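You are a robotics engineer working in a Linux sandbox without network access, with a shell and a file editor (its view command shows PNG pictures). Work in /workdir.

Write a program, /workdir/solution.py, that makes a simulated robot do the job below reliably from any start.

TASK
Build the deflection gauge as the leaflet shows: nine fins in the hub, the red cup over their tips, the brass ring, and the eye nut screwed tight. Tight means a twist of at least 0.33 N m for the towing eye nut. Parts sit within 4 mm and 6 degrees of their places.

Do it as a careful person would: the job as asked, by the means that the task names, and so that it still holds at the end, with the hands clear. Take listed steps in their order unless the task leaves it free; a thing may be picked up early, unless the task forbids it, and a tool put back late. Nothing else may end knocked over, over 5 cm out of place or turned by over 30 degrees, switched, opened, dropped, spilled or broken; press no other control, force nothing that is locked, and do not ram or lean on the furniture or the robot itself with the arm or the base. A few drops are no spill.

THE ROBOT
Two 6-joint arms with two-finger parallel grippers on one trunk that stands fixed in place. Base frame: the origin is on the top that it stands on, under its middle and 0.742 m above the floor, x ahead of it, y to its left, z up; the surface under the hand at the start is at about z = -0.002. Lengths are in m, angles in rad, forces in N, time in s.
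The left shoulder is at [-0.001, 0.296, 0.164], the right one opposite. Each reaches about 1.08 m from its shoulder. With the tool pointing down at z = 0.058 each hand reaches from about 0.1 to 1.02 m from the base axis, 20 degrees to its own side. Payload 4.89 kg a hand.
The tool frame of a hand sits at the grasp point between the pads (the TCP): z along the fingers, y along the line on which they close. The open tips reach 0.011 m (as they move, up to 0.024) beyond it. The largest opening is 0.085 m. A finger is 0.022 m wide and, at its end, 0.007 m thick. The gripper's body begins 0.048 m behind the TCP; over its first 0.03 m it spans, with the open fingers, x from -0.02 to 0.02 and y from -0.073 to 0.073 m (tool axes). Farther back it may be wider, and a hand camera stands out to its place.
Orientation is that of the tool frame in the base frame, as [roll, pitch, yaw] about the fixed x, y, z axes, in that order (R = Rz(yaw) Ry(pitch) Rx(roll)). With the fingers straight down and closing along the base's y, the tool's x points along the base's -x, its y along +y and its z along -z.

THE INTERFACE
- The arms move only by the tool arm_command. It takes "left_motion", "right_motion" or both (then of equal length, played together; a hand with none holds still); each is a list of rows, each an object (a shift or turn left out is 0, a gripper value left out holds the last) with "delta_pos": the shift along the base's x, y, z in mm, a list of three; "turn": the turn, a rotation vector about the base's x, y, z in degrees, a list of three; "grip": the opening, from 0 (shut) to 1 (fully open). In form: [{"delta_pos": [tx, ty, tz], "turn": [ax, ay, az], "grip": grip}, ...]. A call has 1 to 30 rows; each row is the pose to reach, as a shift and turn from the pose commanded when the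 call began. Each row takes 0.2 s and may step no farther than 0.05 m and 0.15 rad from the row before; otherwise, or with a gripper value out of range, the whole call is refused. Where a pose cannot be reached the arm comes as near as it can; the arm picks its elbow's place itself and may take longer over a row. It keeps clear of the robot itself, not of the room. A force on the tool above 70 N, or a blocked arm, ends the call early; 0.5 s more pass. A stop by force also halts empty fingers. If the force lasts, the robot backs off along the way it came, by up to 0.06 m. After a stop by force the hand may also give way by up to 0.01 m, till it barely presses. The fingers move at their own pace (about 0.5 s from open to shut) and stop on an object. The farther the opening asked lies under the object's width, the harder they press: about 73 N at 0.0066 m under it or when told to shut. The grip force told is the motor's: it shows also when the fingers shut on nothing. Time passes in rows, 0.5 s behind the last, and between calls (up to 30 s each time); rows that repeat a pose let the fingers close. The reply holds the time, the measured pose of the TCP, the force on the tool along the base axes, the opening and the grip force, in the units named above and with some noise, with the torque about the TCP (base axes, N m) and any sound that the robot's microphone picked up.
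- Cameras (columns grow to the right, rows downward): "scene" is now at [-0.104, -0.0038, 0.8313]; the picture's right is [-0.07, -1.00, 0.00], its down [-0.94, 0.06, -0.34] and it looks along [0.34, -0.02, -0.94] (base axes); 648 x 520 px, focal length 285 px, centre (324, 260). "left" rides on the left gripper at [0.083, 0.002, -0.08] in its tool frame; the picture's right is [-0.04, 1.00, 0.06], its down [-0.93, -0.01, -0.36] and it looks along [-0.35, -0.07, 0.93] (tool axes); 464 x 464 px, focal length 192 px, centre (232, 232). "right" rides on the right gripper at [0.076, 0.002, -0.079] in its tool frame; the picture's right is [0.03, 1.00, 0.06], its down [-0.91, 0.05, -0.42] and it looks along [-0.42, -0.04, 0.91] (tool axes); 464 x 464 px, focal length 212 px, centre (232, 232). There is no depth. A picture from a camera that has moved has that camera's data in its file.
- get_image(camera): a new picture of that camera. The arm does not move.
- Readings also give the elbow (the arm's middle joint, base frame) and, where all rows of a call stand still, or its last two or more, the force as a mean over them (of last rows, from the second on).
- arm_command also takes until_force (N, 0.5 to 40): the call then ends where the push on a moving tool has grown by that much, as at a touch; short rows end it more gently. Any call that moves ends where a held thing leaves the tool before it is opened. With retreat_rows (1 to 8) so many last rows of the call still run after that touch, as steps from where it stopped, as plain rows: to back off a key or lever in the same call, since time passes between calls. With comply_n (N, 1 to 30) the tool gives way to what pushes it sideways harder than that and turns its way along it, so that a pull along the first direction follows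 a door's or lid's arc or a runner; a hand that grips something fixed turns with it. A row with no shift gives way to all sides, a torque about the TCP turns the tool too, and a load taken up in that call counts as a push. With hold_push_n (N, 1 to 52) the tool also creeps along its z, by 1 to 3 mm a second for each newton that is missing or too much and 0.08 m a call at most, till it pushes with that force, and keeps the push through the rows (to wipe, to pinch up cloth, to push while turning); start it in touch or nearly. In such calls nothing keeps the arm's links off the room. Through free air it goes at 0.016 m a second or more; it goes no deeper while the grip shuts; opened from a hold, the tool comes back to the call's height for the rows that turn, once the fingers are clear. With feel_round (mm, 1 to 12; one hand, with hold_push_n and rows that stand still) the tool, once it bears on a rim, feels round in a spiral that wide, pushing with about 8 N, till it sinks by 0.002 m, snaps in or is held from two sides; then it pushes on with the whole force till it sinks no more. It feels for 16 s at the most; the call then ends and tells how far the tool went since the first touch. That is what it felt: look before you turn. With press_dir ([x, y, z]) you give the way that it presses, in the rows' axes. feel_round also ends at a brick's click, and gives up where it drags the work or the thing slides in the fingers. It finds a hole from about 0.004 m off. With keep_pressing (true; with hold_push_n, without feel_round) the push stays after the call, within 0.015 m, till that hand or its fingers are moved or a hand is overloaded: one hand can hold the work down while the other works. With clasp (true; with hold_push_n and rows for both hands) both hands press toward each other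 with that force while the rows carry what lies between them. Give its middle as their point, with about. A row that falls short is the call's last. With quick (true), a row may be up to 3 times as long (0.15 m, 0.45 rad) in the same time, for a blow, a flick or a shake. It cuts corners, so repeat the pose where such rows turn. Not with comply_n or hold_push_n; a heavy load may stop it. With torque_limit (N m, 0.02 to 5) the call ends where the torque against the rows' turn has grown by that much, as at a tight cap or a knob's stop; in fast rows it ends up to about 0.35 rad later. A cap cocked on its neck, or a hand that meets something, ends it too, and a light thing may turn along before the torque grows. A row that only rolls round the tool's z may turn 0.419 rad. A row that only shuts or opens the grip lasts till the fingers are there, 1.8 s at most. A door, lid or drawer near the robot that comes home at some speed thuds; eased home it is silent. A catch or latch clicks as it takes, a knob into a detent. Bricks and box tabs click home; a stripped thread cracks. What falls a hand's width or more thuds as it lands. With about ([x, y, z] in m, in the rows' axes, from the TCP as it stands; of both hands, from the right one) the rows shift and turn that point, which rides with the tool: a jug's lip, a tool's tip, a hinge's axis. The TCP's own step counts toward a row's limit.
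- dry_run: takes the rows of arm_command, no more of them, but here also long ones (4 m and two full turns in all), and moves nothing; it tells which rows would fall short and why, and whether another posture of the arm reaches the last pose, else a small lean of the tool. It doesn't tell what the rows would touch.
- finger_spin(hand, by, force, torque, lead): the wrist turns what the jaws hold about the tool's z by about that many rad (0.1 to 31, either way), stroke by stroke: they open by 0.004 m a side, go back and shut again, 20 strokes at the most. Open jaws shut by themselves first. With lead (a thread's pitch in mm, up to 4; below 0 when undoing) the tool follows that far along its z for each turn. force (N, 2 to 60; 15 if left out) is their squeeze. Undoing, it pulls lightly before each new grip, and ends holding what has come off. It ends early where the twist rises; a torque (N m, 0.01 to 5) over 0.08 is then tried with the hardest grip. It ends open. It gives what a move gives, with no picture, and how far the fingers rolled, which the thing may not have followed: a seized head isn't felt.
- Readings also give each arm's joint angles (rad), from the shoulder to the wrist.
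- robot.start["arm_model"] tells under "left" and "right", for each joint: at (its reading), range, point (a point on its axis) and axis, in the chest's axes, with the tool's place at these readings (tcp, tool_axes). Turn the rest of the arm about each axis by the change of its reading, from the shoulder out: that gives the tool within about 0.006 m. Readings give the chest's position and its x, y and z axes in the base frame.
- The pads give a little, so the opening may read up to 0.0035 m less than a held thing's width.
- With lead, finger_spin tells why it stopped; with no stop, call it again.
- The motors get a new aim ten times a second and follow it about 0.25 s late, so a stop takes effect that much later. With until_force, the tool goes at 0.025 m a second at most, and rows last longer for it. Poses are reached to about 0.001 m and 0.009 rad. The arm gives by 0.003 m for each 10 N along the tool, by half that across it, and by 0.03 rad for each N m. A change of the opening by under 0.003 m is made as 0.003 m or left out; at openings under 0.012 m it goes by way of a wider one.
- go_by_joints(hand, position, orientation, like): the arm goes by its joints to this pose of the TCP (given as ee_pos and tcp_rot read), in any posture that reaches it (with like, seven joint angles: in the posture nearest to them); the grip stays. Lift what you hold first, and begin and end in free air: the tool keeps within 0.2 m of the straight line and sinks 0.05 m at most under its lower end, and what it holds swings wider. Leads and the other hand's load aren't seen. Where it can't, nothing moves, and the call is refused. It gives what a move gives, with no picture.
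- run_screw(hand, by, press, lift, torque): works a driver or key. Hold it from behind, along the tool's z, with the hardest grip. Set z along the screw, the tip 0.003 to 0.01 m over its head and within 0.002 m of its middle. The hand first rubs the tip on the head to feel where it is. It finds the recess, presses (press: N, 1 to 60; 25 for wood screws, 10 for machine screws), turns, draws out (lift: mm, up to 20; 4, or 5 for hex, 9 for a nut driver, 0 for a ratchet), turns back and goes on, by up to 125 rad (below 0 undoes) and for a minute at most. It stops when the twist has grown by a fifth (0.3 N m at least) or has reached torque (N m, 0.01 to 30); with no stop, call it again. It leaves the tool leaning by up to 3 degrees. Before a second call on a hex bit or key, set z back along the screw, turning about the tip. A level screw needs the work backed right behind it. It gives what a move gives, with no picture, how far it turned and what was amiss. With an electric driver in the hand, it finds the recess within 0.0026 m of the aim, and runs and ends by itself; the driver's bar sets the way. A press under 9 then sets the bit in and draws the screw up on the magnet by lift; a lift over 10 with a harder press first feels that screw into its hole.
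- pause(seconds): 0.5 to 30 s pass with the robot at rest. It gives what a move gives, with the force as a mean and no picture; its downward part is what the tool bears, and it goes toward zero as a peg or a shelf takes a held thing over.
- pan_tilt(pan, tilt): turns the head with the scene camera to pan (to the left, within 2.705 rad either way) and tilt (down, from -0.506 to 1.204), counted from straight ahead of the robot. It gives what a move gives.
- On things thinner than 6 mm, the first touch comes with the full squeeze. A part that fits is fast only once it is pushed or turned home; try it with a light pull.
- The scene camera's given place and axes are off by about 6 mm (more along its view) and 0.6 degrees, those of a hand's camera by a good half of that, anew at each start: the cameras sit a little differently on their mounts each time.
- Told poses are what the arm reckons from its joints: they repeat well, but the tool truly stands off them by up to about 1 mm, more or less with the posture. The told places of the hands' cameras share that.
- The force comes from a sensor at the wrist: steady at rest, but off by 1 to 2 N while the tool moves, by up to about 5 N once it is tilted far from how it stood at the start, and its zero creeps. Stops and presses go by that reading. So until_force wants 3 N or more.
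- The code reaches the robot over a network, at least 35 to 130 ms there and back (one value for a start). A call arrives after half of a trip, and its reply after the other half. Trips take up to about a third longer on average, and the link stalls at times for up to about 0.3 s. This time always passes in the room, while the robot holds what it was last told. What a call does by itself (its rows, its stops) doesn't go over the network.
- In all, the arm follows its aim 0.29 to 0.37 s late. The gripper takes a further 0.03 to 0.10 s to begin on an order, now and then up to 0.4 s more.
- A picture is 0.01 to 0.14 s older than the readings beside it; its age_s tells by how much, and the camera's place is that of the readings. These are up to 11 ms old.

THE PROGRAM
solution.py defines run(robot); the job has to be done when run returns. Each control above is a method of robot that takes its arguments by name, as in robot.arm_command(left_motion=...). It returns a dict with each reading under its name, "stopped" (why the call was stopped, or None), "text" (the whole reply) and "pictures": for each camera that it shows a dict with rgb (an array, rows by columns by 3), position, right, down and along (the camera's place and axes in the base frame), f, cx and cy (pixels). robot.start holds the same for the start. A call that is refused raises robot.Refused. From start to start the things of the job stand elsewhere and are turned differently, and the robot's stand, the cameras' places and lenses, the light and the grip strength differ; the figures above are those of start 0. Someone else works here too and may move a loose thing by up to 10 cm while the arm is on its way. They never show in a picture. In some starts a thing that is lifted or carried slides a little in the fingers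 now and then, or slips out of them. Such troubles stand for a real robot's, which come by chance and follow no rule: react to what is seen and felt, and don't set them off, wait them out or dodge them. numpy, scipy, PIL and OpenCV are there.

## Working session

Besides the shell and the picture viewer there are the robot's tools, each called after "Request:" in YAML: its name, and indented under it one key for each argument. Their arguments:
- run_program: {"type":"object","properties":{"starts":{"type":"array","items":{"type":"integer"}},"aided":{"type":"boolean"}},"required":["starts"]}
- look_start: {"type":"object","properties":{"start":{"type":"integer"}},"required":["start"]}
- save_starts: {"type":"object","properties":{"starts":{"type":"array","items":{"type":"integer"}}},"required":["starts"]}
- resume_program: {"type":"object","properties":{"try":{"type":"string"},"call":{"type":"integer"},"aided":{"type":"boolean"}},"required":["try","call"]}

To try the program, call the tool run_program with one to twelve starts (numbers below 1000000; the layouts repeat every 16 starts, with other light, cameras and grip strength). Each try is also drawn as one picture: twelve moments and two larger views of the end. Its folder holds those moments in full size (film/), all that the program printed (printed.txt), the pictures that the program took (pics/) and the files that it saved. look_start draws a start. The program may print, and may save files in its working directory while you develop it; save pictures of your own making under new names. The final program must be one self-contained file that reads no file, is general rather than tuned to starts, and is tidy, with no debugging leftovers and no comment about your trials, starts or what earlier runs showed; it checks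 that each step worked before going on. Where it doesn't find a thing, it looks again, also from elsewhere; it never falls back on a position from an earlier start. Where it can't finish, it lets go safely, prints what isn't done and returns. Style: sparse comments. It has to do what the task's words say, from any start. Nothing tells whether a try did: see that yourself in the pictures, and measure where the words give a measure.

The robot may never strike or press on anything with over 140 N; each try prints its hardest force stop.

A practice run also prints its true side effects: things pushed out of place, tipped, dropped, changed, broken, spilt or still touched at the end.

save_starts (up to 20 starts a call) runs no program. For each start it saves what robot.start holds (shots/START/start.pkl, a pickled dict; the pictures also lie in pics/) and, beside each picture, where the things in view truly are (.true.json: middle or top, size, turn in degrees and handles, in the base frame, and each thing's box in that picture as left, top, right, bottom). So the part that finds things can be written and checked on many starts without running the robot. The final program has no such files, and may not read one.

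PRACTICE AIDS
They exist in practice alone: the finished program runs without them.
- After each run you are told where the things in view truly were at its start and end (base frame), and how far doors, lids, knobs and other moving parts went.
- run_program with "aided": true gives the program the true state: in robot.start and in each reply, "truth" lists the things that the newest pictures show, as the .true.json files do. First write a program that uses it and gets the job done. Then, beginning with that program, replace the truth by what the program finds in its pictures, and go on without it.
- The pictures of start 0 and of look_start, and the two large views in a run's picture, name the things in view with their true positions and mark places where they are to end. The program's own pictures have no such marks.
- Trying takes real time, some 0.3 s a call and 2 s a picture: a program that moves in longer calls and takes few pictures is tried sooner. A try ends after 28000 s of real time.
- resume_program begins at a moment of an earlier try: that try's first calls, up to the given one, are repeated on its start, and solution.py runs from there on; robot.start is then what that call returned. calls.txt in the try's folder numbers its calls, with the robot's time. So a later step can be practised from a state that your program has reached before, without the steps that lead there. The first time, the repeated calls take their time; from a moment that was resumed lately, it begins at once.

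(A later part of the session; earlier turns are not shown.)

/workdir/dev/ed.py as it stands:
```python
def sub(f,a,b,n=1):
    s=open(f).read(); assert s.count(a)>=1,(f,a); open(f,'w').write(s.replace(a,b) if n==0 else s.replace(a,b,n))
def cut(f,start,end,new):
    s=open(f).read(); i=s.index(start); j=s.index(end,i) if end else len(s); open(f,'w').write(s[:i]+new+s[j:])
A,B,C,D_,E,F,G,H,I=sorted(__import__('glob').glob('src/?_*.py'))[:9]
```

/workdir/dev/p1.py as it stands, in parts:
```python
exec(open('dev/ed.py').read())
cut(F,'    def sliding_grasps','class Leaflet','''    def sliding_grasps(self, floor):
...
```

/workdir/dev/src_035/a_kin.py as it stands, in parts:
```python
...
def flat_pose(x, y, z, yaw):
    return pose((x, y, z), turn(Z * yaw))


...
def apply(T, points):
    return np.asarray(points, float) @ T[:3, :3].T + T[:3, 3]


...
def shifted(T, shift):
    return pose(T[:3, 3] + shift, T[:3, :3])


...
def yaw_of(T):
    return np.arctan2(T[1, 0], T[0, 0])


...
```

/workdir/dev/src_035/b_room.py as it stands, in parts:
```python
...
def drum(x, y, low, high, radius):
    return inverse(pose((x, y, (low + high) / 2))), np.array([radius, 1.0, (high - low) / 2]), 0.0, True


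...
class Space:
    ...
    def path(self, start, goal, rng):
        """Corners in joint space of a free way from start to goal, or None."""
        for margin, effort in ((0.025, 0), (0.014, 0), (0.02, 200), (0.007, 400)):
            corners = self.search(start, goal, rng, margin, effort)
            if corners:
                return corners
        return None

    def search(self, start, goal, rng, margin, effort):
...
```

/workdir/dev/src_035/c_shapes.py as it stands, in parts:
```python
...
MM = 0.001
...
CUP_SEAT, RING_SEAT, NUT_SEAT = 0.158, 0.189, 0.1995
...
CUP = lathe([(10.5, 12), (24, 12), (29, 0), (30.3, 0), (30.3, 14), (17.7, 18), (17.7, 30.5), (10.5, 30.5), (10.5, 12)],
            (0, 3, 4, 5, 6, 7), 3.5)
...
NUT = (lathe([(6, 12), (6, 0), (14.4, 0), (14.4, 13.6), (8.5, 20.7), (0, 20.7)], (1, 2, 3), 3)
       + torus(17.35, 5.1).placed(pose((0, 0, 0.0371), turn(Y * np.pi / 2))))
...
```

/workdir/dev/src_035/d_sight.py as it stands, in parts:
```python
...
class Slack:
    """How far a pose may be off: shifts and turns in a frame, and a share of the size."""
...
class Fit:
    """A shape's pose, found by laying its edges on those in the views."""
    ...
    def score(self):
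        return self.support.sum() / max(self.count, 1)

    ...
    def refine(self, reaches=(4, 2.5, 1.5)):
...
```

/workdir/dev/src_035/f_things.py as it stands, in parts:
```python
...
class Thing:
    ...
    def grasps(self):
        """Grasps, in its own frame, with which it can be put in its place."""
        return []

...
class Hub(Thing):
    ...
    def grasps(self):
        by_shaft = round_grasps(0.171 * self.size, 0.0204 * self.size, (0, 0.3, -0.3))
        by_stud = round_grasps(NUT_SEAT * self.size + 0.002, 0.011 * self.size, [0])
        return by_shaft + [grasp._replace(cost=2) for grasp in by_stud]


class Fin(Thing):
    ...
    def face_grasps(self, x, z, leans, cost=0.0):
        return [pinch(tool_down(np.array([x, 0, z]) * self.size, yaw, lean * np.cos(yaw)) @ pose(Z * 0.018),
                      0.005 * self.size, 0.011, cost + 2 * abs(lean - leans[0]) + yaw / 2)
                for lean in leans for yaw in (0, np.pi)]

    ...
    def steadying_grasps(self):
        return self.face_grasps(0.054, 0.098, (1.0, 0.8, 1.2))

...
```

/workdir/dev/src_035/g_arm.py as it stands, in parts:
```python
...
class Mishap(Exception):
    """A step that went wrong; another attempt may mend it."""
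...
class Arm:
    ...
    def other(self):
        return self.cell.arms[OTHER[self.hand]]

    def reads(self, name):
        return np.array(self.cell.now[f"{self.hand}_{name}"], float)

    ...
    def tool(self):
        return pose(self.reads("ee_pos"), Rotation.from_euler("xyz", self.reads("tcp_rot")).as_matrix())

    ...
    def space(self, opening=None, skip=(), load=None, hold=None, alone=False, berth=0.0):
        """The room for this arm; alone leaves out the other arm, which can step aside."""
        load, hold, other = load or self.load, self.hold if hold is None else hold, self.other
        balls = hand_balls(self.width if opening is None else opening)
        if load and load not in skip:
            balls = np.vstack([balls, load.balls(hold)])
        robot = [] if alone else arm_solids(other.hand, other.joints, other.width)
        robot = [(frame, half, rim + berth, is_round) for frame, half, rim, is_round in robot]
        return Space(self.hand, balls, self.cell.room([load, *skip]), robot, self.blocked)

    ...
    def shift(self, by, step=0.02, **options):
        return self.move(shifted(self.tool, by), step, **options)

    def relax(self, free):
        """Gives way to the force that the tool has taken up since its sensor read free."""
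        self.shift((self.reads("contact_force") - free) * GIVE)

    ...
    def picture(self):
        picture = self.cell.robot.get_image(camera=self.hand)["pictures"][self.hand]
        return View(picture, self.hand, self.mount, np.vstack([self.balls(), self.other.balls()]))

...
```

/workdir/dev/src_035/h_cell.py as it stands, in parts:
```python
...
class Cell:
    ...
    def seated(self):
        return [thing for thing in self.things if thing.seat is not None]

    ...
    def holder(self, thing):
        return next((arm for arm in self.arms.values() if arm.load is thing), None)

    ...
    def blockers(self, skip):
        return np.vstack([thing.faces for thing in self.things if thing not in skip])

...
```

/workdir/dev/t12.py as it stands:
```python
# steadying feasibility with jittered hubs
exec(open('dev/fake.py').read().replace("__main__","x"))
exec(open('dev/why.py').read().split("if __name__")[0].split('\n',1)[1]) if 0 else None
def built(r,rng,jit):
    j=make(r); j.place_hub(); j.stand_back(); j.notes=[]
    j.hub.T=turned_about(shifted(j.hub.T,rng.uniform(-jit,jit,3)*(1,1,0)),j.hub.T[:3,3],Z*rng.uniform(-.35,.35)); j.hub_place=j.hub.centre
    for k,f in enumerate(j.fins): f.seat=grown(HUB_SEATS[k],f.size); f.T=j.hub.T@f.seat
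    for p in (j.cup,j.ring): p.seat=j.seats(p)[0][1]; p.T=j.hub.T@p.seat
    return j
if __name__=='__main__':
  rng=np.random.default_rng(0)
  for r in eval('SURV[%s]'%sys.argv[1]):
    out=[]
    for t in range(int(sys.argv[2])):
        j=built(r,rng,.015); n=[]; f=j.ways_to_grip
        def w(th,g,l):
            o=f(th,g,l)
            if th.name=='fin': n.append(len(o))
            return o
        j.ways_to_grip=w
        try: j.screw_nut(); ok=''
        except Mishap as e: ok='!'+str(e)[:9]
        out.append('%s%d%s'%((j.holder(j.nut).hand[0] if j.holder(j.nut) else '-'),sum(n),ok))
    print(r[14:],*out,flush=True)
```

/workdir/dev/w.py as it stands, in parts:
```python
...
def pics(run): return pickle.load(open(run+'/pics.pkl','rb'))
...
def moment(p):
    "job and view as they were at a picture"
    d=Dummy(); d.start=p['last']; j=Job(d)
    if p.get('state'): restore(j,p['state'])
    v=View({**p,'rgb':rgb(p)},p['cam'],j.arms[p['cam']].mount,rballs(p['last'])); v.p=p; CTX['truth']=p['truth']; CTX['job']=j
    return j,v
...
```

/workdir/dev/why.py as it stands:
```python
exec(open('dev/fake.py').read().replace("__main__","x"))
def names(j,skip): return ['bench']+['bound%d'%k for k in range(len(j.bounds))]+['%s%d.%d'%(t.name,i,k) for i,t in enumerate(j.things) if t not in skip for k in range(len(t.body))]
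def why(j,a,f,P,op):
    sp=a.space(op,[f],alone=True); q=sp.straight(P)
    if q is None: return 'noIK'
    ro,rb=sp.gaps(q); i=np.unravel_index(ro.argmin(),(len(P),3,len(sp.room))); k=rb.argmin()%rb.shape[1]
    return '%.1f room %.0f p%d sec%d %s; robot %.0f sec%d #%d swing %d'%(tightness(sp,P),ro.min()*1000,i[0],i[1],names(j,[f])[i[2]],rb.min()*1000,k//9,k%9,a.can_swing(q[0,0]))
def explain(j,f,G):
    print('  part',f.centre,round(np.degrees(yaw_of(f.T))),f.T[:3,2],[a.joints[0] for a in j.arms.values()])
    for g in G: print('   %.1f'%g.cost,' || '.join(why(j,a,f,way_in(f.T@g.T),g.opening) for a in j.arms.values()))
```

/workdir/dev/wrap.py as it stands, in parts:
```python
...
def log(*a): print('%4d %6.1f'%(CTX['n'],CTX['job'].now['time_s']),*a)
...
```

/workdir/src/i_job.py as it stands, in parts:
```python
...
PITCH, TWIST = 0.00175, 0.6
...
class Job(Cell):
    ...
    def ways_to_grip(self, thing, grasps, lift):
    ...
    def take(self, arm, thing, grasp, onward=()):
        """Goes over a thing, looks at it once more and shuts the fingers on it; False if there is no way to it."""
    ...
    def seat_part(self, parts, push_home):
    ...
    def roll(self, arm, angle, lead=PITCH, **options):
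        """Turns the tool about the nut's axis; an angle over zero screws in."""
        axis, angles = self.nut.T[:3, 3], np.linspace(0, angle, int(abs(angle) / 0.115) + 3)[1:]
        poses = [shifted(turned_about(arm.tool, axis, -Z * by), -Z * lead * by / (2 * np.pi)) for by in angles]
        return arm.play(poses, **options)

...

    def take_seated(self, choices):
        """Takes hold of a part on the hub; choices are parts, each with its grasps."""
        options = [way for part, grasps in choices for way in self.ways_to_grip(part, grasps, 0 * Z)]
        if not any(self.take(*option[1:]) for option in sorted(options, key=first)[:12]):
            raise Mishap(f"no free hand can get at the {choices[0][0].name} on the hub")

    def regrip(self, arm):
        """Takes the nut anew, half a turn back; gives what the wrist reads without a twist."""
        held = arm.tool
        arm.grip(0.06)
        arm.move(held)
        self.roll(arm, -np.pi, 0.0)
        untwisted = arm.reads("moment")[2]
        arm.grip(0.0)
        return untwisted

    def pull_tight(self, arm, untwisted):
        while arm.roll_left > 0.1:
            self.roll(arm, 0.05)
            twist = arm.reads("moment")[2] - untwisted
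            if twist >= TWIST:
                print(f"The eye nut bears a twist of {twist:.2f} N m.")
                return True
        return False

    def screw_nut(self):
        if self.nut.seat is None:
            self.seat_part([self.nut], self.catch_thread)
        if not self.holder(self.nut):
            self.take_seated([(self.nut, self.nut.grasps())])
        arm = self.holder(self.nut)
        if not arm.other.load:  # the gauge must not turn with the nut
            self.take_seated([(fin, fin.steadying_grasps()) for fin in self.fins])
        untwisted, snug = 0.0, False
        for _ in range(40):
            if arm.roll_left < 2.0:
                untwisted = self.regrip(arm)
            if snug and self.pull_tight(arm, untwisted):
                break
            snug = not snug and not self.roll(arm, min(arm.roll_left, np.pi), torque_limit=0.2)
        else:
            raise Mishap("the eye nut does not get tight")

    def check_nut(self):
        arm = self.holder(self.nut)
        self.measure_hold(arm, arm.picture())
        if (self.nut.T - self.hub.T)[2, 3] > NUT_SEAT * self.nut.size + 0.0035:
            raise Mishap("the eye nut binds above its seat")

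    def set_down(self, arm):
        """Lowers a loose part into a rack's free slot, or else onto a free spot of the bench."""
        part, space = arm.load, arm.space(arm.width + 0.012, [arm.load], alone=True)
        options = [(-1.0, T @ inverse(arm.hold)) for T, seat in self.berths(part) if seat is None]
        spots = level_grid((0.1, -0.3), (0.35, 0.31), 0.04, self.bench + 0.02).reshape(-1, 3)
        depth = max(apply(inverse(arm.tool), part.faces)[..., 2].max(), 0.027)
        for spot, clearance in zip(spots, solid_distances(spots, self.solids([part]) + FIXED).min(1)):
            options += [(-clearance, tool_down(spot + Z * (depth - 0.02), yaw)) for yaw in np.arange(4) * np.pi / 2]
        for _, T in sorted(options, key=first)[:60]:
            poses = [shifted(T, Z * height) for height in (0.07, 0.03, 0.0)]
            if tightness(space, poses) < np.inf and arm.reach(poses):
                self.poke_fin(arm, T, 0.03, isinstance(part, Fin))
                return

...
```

```bash
cd /workdir; for f in runs/0{29,31,32,33}_*/log.txt; do if grep -q "STEP seating the eye" $f; then echo "$(echo $f | cut -c6-16) $(grep ' roll ' $f | tail -1 | sed 's/.*h \(-\?[0-9.]*\) F.*/h \1/') turns $(grep ' roll ' $f | awk '{s+=$4} END{printf "%.1f", s/6.283}') $(grep -A2 'STEP seating the eye' $f | tail -2 | cut -c15-120 | tr '\n' ' ' | sed 's/slid pic [0-9]* //; s/tilt [0-9/]*//g; s/hold.*TRUE/TRUE/')"; fi; done
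```

```text
029_start32 h 1.1 turns 5.4 score 0.58 n 9 [  0.1 -24.1  -7. ] [-24.1  -0.   -0. ] TRUE-own [-0.   0.2 -0.1]  TRUE-own [-0.   7.5 13.6]  
029_start33 h 2.0 turns 5.9 score 0.64 n 55 [-0.1  0.9 -0. ] [-0.2  0.   0. ] TRUE-own [-0.5 -0.2 -0.2]  TRUE-own [-0.5 -1.3 -0.2]  
029_start34 h 1.7 turns 5.9 score 0.62 n 53 [ 0.4 -1.7  0.6] [-0.1 -0.   0. ] TRUE-own [-0.3 -1.   0.2]  TRUE-own [-0.3  0.7 -0.3]  
029_start35 h 0.1 turns 5.9 score 0.55 n 50 [-0.  -1.   0.3] [0.2 0.  0. ] TRUE-own [ 0.1 -0.5  0.1]  TRUE-own [ 0.1  0.6 -0.3]  
029_start36 h -2.0 turns 7.4 score 0.72 n 50 [-0.2  0.4  2.1] [0.5 0.  0. ] TRUE-own [-0.3 -1.2  2.4]  TRUE-own [-0.3 -1.3  0.3]  
029_start38 h 4.4 turns 5.9 score 0.67 n 51 [ 0.  -2.7 -3.6] [-1.3  0.  -0. ] TRUE-own [ 1.2 -2.6 -3.5]  TRUE-own [ 1.2 -0.6  0.1]  
029_start39 h 2.7 turns 6.9 score 0.65 n 51 [-0.2  1.8 -0.5] [-0.8  0.   0. ] TRUE-own [ 0.   4.2 -1.7]  TRUE-own [ 0.   2.1 -1.2]  
029_start40 h 0.7 turns 5.9 score 0.65 n 49 [ 0.  -0.8  0.1] [ 0.5 -0.   0. ] TRUE-own [ 0.1 -0.8  0.3]  TRUE-own [0.1 0.3 0.2]  
029_start41 h -0.4 turns 7.4 score 0.61 n 51 [ 0.1 -1.2  1.1] [-0.7  0.   0. ] TRUE-own [-0.1  0.   1.2]  TRUE-own [-0.1  0.9  0.1]  
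029_start42 h -0.4 turns 6.4 score 0.71 n 52 [0.  1.4 1.2] [ 0.8 -0.   0. ] TRUE-own [-0.1  0.1  1.2]  TRUE-own [-0.1 -0.9  0. ]  
031_start43 h -1.2 turns 7.4 score 0.61 n 51 [ 0.  -1.3  1.4] [-1.  0.  0.]  hold left by left [ 0.  -1.3  1.4] [-1.  0.  0.]  
031_start46 h 1.3 turns 5.9 score 0.66 n 50 [-0.1  0.5  0.3] [0.1 0.  0. ]  hold left by left [-0.   0.5  0.3] [ 0.1 -0.   0. ]  
031_start47 h -0.2 turns 6.9 score 0.68 n 49 [-0.2  0.9  0.4] [-0.6 -0.   0. ]  hold right by right [-0.   0.9  0.4] [-0.6 -0.  -0. ]  
031_start49 h 2.5 turns 5.9 score 0.65 n 55 [ 0.2 -0.5 -0.1] [0.6 0.  0. ]  hold right by right [-0.  -0.5 -0.1] [ 0.6 -0.  -0. ]  
031_start50 h 1.5 turns 5.9 score 0.67 n 50 [ 0.1  0.1 -0.1] [0.5 0.  0. ]  hold right by right [-0.   0.1 -0.1] [0.5 0.  0. ]  
031_start51 h 0.4 turns 5.9 score 0.68 n 52 [0.2 0.8 1.1] [-0.3 -0.   0. ]  hold right by right [-0.   0.8  1.1] [-0.3 -0.  -0. ]  
031_start52 h -1.3 turns 7.4 score 0.70 n 48 [ 0.3 -1.   1.5] [-0.7 -0.   0. ]  hold right by right [-0.  -1.   1.5] [-0.7  0.  -0. ]  
031_start53 h -0.9 turns 7.4 score 0.72 n 52 [ 0.3 -0.8  0.7] [-0.9  0.   0. ]  hold right by right [ 0.  -0.8  0.7] [-0.9 -0.   0. ]  
031_start54 h 1.1 turns 5.9 score 0.61 n 52 [-0.2 -0.2 -1.3] [-0.6  0.   0. ]  hold left by left [-0.  -0.2 -1.3] [-0.6  0.   0. ]  
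031_start56 h 1.2 turns 5.9 score 0.55 n 50 [0.  0.2 0.1] [-0.3  0.   0. ]  hold right by right [0.  0.2 0.1] [-0.3  0.   0. ]  
032_start57 h 0.8 turns 7.4 score 0.73 n 50 [-0.3  0.1 -0.8] [-1.  0.  0.] TRUE-own [ 0.6  0.2 -0.2]  TRUE-own [ 0.6 -0.3  0.7]  
032_start58 h 0.3 turns 6.4 score 0.76 n 55 [-0.1  0.1  0.8] [-0.2 -0.   0. ] TRUE-own [ 0.8 -0.6  0.6]  TRUE-own [ 0.8 -0.9 -0.2]  
032_start59 h 2.9 turns 7.5 score 0.50 n 43 [ 0.2 -3.3 -3.9] [ 1.5 -0.   0. ] TRUE-own [ 0.4 -4.4 -1.8]  TRUE-own [ 0.4 -0.4  2.1]  
032_start61 h 1.5 turns 6.0 score 0.60 n 55 [-0.5  1.6 -1.5] [0.3 0.  0. ] TRUE-own [-0.2  1.3 -0.4]  TRUE-own [-0.2 -0.2  1.1]  
032_start62 h -0.2 turns 5.9 score 0.60 n 52 [0.1 0.2 1.3] [-0.4 -0.   0. ] TRUE-own [-0.1  0.1  1.3]  TRUE-own [-0.1 -0.3 -0. ]  
032_start63 h -1.1 turns 6.9 score 0.73 n 49 [-0.4  1.1  3.2] [-1.1  0.   0. ] TRUE-own [-0.6  0.6  1.7]  TRUE-own [-0.6 -0.9 -1.6]  
032_start64 h -0.5 turns 5.4 score 0.61 n 55 [0.1 0.7 0. ] [-0. -0. -0.] TRUE-own [-0.3  0.9  0.9]  TRUE-own [-0.3  0.2  0.9]  
033_start65 h -0.2 turns 5.4 score 0.69 n 55 [ 0.2 -0.1  1.7] [-0.7  0.   0. ] TRUE-own [0.3 1.7 1.7]  TRUE-own [ 0.3  1.4 -0. ]  
033_start67 h 0.1 turns 5.9 score 0.67 n 49 [-0.1 -0.8  1. ] [-0.1  0.   0. ] TRUE-own [-0.4  0.9  1.3]  TRUE-own [-0.4  1.7  0.3]  
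033_start68 h -1.7 turns 7.4 score 0.59 n 47 [-0.1 -0.1  0.5] [ 0.6 -0.   0. ] TRUE-own [-0.   0.4  3.2]  TRUE-own [-0.   0.8  2.7]  
033_start69 h 1.4 turns 7.4 score 0.79 n 52 [ 0.2 -1.5  0.1] [0.1 0.  0. ] TRUE-own [ 0.1 -0.2 -0.3]  TRUE-own [ 0.1  1.3 -0.4]  
033_start73 h 7.0 turns 7.5 score 0.55 n 60 [-0.3  6.2 -6.9] [ 3.6 -0.   0. ] TRUE-own [-0.7  3.3 -6. ]  TRUE-own [-0.7 -1.1  1. ]  
033_start75 h -0.7 turns 7.4 score 0.47 n 52 [-0.  -0.2  0.6] [-0.5  0.   0. ] TRUE-own [-0.1  0.7  1. ]  TRUE-own [-0.1  0.7  0.4]  
```

```bash
cd /workdir; python - <<'E'
import cv2,glob,numpy as np
L=sorted(glob.glob('runs/035_start81/pics/*.png'))[-13:-7]
ims=[]
for f in L:
    im=cv2.imread(f); cv2.putText(im,f.split('/')[-1][:-4],(3,14),0,.45,(0,255,0)); ims.append(im)
cv2.imwrite('dev/a.png',np.vstack([np.hstack(ims[:3]),np.hstack(ims[3:])]))
E
```

```text
(no output)
```

View /workdir/dev/a.png

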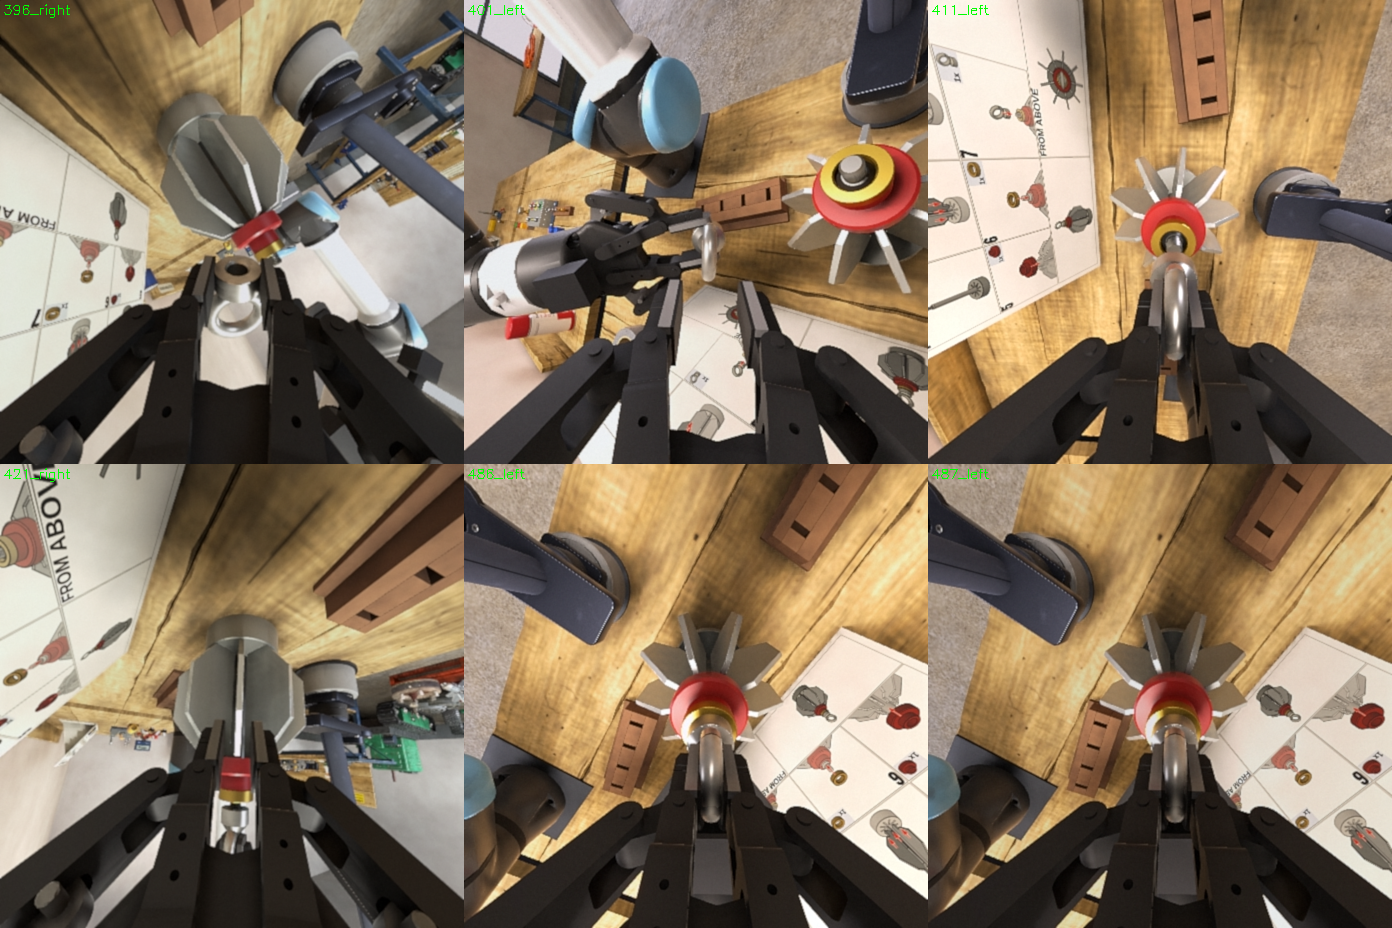

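```bash
cd /workdir; export OMP_NUM_THREADS=1 OPENBLAS_NUM_THREADS=1; python - <<'E'
exec(open('dev/ed.py').read())
sub(D_,"self.support.sum() / max(self.count, 1)","self.support.sum() / max(self.count, 25)")
sub(F,"return self.face_grasps(0.054, 0.098, (1.0, 0.8, 1.2))","return self.face_grasps(0.054, 0.098, (1.0, 0.8, 1.2)) + self.face_grasps(0.054, 0.088, (0.7, 0.6, 0.5), 0.5)")
sub(G,'''        robot = [(frame, half, rim + berth''','''        if robot and other.load is self.cell.nut and other.load in self.cell.seated():  # that hand will turn
            x, y, z = other.tool[:3, 3]
            robot += [drum(x, y, z - 0.02, z + 0.05, 0.05), drum(x, y, z + 0.06, z + 0.12, 0.1)]
        robot = [(frame, half, rim + berth''')
cut(I,'''    def take_seated(self''','''    def regrip''','''    def take_seated(self, choices):
        """Takes hold of a part on the hub if a hand can; choices are parts, each with its grasps."""
        options = [way for part, grasps in choices for way in self.ways_to_grip(part, grasps, 0 * Z)]
        return any(self.take(*option[1:]) for option in sorted(options, key=first)[:12])

''')
cut(I,'''    def pull_tight(self''','''    def set_down''','''    def pull_tight(self, arm, untwisted):
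        free, twist = arm.reads("contact_force"), 0.0
        if not arm.other.load:  # only friction on the bench keeps the gauge from turning
            arm.shift(-Z * 0.02, MM, until_force=30)
        while arm.roll_left > 0.1 and twist < TWIST:
            self.roll(arm, 0.05)
            twist = arm.reads("moment")[2] - untwisted
        if not arm.other.load:
            arm.relax(free)
        return twist

    def screw_nut(self):
        if self.nut.seat is None:
            self.seat_part([self.nut], self.catch_thread)
        if not self.holder(self.nut) and not self.take_seated([(self.nut, self.nut.grasps())]):
            raise Mishap("no free hand can get at the eye nut on the stud")
        arm = self.holder(self.nut)
        if not arm.other.load:  # the gauge must not turn with the nut
            self.take_seated([(fin, fin.steadying_grasps()) for fin in self.fins])
        untwisted, snug = 0.0, False
        for _ in range(40):
            if arm.roll_left < 2.0:
                untwisted = self.regrip(arm)
            if snug and (twist := self.pull_tight(arm, untwisted)) >= TWIST:
                print(f"The eye nut bears a twist of {twist:.2f} N m.")
                return
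            snug = not snug and not self.roll(arm, min(arm.roll_left, np.pi), torque_limit=0.2)
        raise Mishap("the eye nut does not get tight")

    def nut_gap(self, view):
        """How far the nut stands above its seat."""
        cup, nut = self.cup, self.nut
        axis = Fit(CUP, cup.T, cup.size, Slack(cup.T, (0.002, 0.002, 0), 0), [view], self.blockers([cup]))
        seat = flat_pose(*apply(axis.search().refine().T, Z * (NUT_SEAT - CUP_SEAT) * nut.size), yaw_of(nut.T))
        fits = [Fit(NUT, shifted(seat, Z * up), nut.size, Slack(seat, (0.0002, 0.0002, 0.001), (0, 0, 0.02)), [view])
                for up in np.arange(0, 0.013, 0.003)]
        return (max(fits, key=lambda fit: fit.search().refine().score).T - seat)[2, 3]

    def check_nut(self):
        if self.nut_gap(self.holder(self.nut).picture()) > 0.004:
            raise Mishap("the eye nut binds above its seat")

''')
E
cat > /tmp/a.py <<'E'
exec(open('dev/w.py').read())
print=__builtins__.print; out=[]
for r in sorted(glob.glob('runs/029_*')+glob.glob('runs/03[123]_*')):
    if os.path.exists(r+'/log.txt') and 'STEP seating the eye' in open(r+'/log.txt').read():
        j,v=moment(pics(r)[-1]); out.append(j.nut_gap(v)*1000); print(r[5:],'%.1f'%out[-1],end='; ')
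print(np.mean(out),np.std(out))
E
python /tmp/a.py; (timeout 400 python dev/t12.py 0::2 8 > /tmp/g1.txt 2>&1 &  timeout 400 python dev/t12.py 1::2 8 > /tmp/g2.txt 2>&1; wait); cat /tmp/g1.txt /tmp/g2.txt | grep -v "bears" | cut -c1-230
```

```text
029_start32 0.7; 029_start33 -0.1; 029_start34 0.0; 029_start35 0.3; 029_start36 0.0; 029_start38 -0.2; 029_start39 1.6; 029_start40 0.8; 029_start41 -0.4; 029_start42 -0.5; 031_start43 0.7; 031_start46 2.0; 031_start47 0.1; 031_start49 -0.2; 031_start50 0.1; 031_start51 2.0; 031_start52 0.6; 031_start53 -0.1; 031_start54 -0.3; 031_start56 0.8; 032_start57 -0.7; 032_start58 -0.2; 032_start59 0.9; 032_start61 3.9; 032_start62 1.0; 032_start63 0.4; 032_start64 0.5; 033_start65 -0.3; 033_start67 1.0; 033_start68 9.0; 033_start69 0.5; 033_start73 -0.6; 033_start75 0.4; 0.7241245460780358 1.7151119342592644
0 l13 l16 l13 l14 l15 l18 l12 l15
18 r11 r11 r8 r9 r9 r8 r6 r11
4 r4 r13 r2 r2 r15 r4 r4 r3
6 l13 l13 l13 l15 l15 l16 l15 l15
8 r7 r4 r4 r7 r5 r4 r7 r5
10 r16 r13 r16 r14 r11 r11 r15 r11
13 r9 r10 r7 r9 r7 r9 r9 r11
15 r11 r10 r8 r10 r9 r10 r12 r10
1 l11 l10 l12 l10 l8 l9 l11 l9
3 r17 r16 r15 r4 r20 r17 r18 r6
5 r3 r3 r8 r8 r4 r2 r2 r3
7 l18 l19 l17 l20 l13 l19 l13 l19
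9 r15 r11 r9 r12 r15 r12 r15 r14
11 l9 l11 l7 l11 l11 l10 l9 l13
14 l7 l9 l11 l11 l11 l10 l6 l10
```

```bash
cd /workdir && ls && wc -l src/* && cat /tmp/a.py && grep -n "nut_gap" -r src
```

```text
__pycache__
dev
pics
runs
shots
solution.py
src
start0
   149 src/a_kin.py
   224 src/b_room.py
   118 src/c_shapes.py
   312 src/d_sight.py
   227 src/e_find.py
   254 src/f_things.py
   224 src/g_arm.py
   254 src/h_cell.py
   491 src/i_job.py
  2253 total
exec(open('dev/w.py').read())
print=__builtins__.print; out=[]
for r in sorted(glob.glob('runs/029_*')+glob.glob('runs/03[123]_*')):
    if os.path.exists(r+'/log.txt') and 'STEP seating the eye' in open(r+'/log.txt').read():
        j,v=moment(pics(r)[-1]); out.append(j.nut_gap(v)*1000); print(r[5:],'%.1f'%out[-1],end='; ')
print(np.mean(out),np.std(out))
src/i_job.py:394:    def nut_gap(self, view):
src/i_job.py:404:        if self.nut_gap(self.holder(self.nut).picture()) > 0.004:
```

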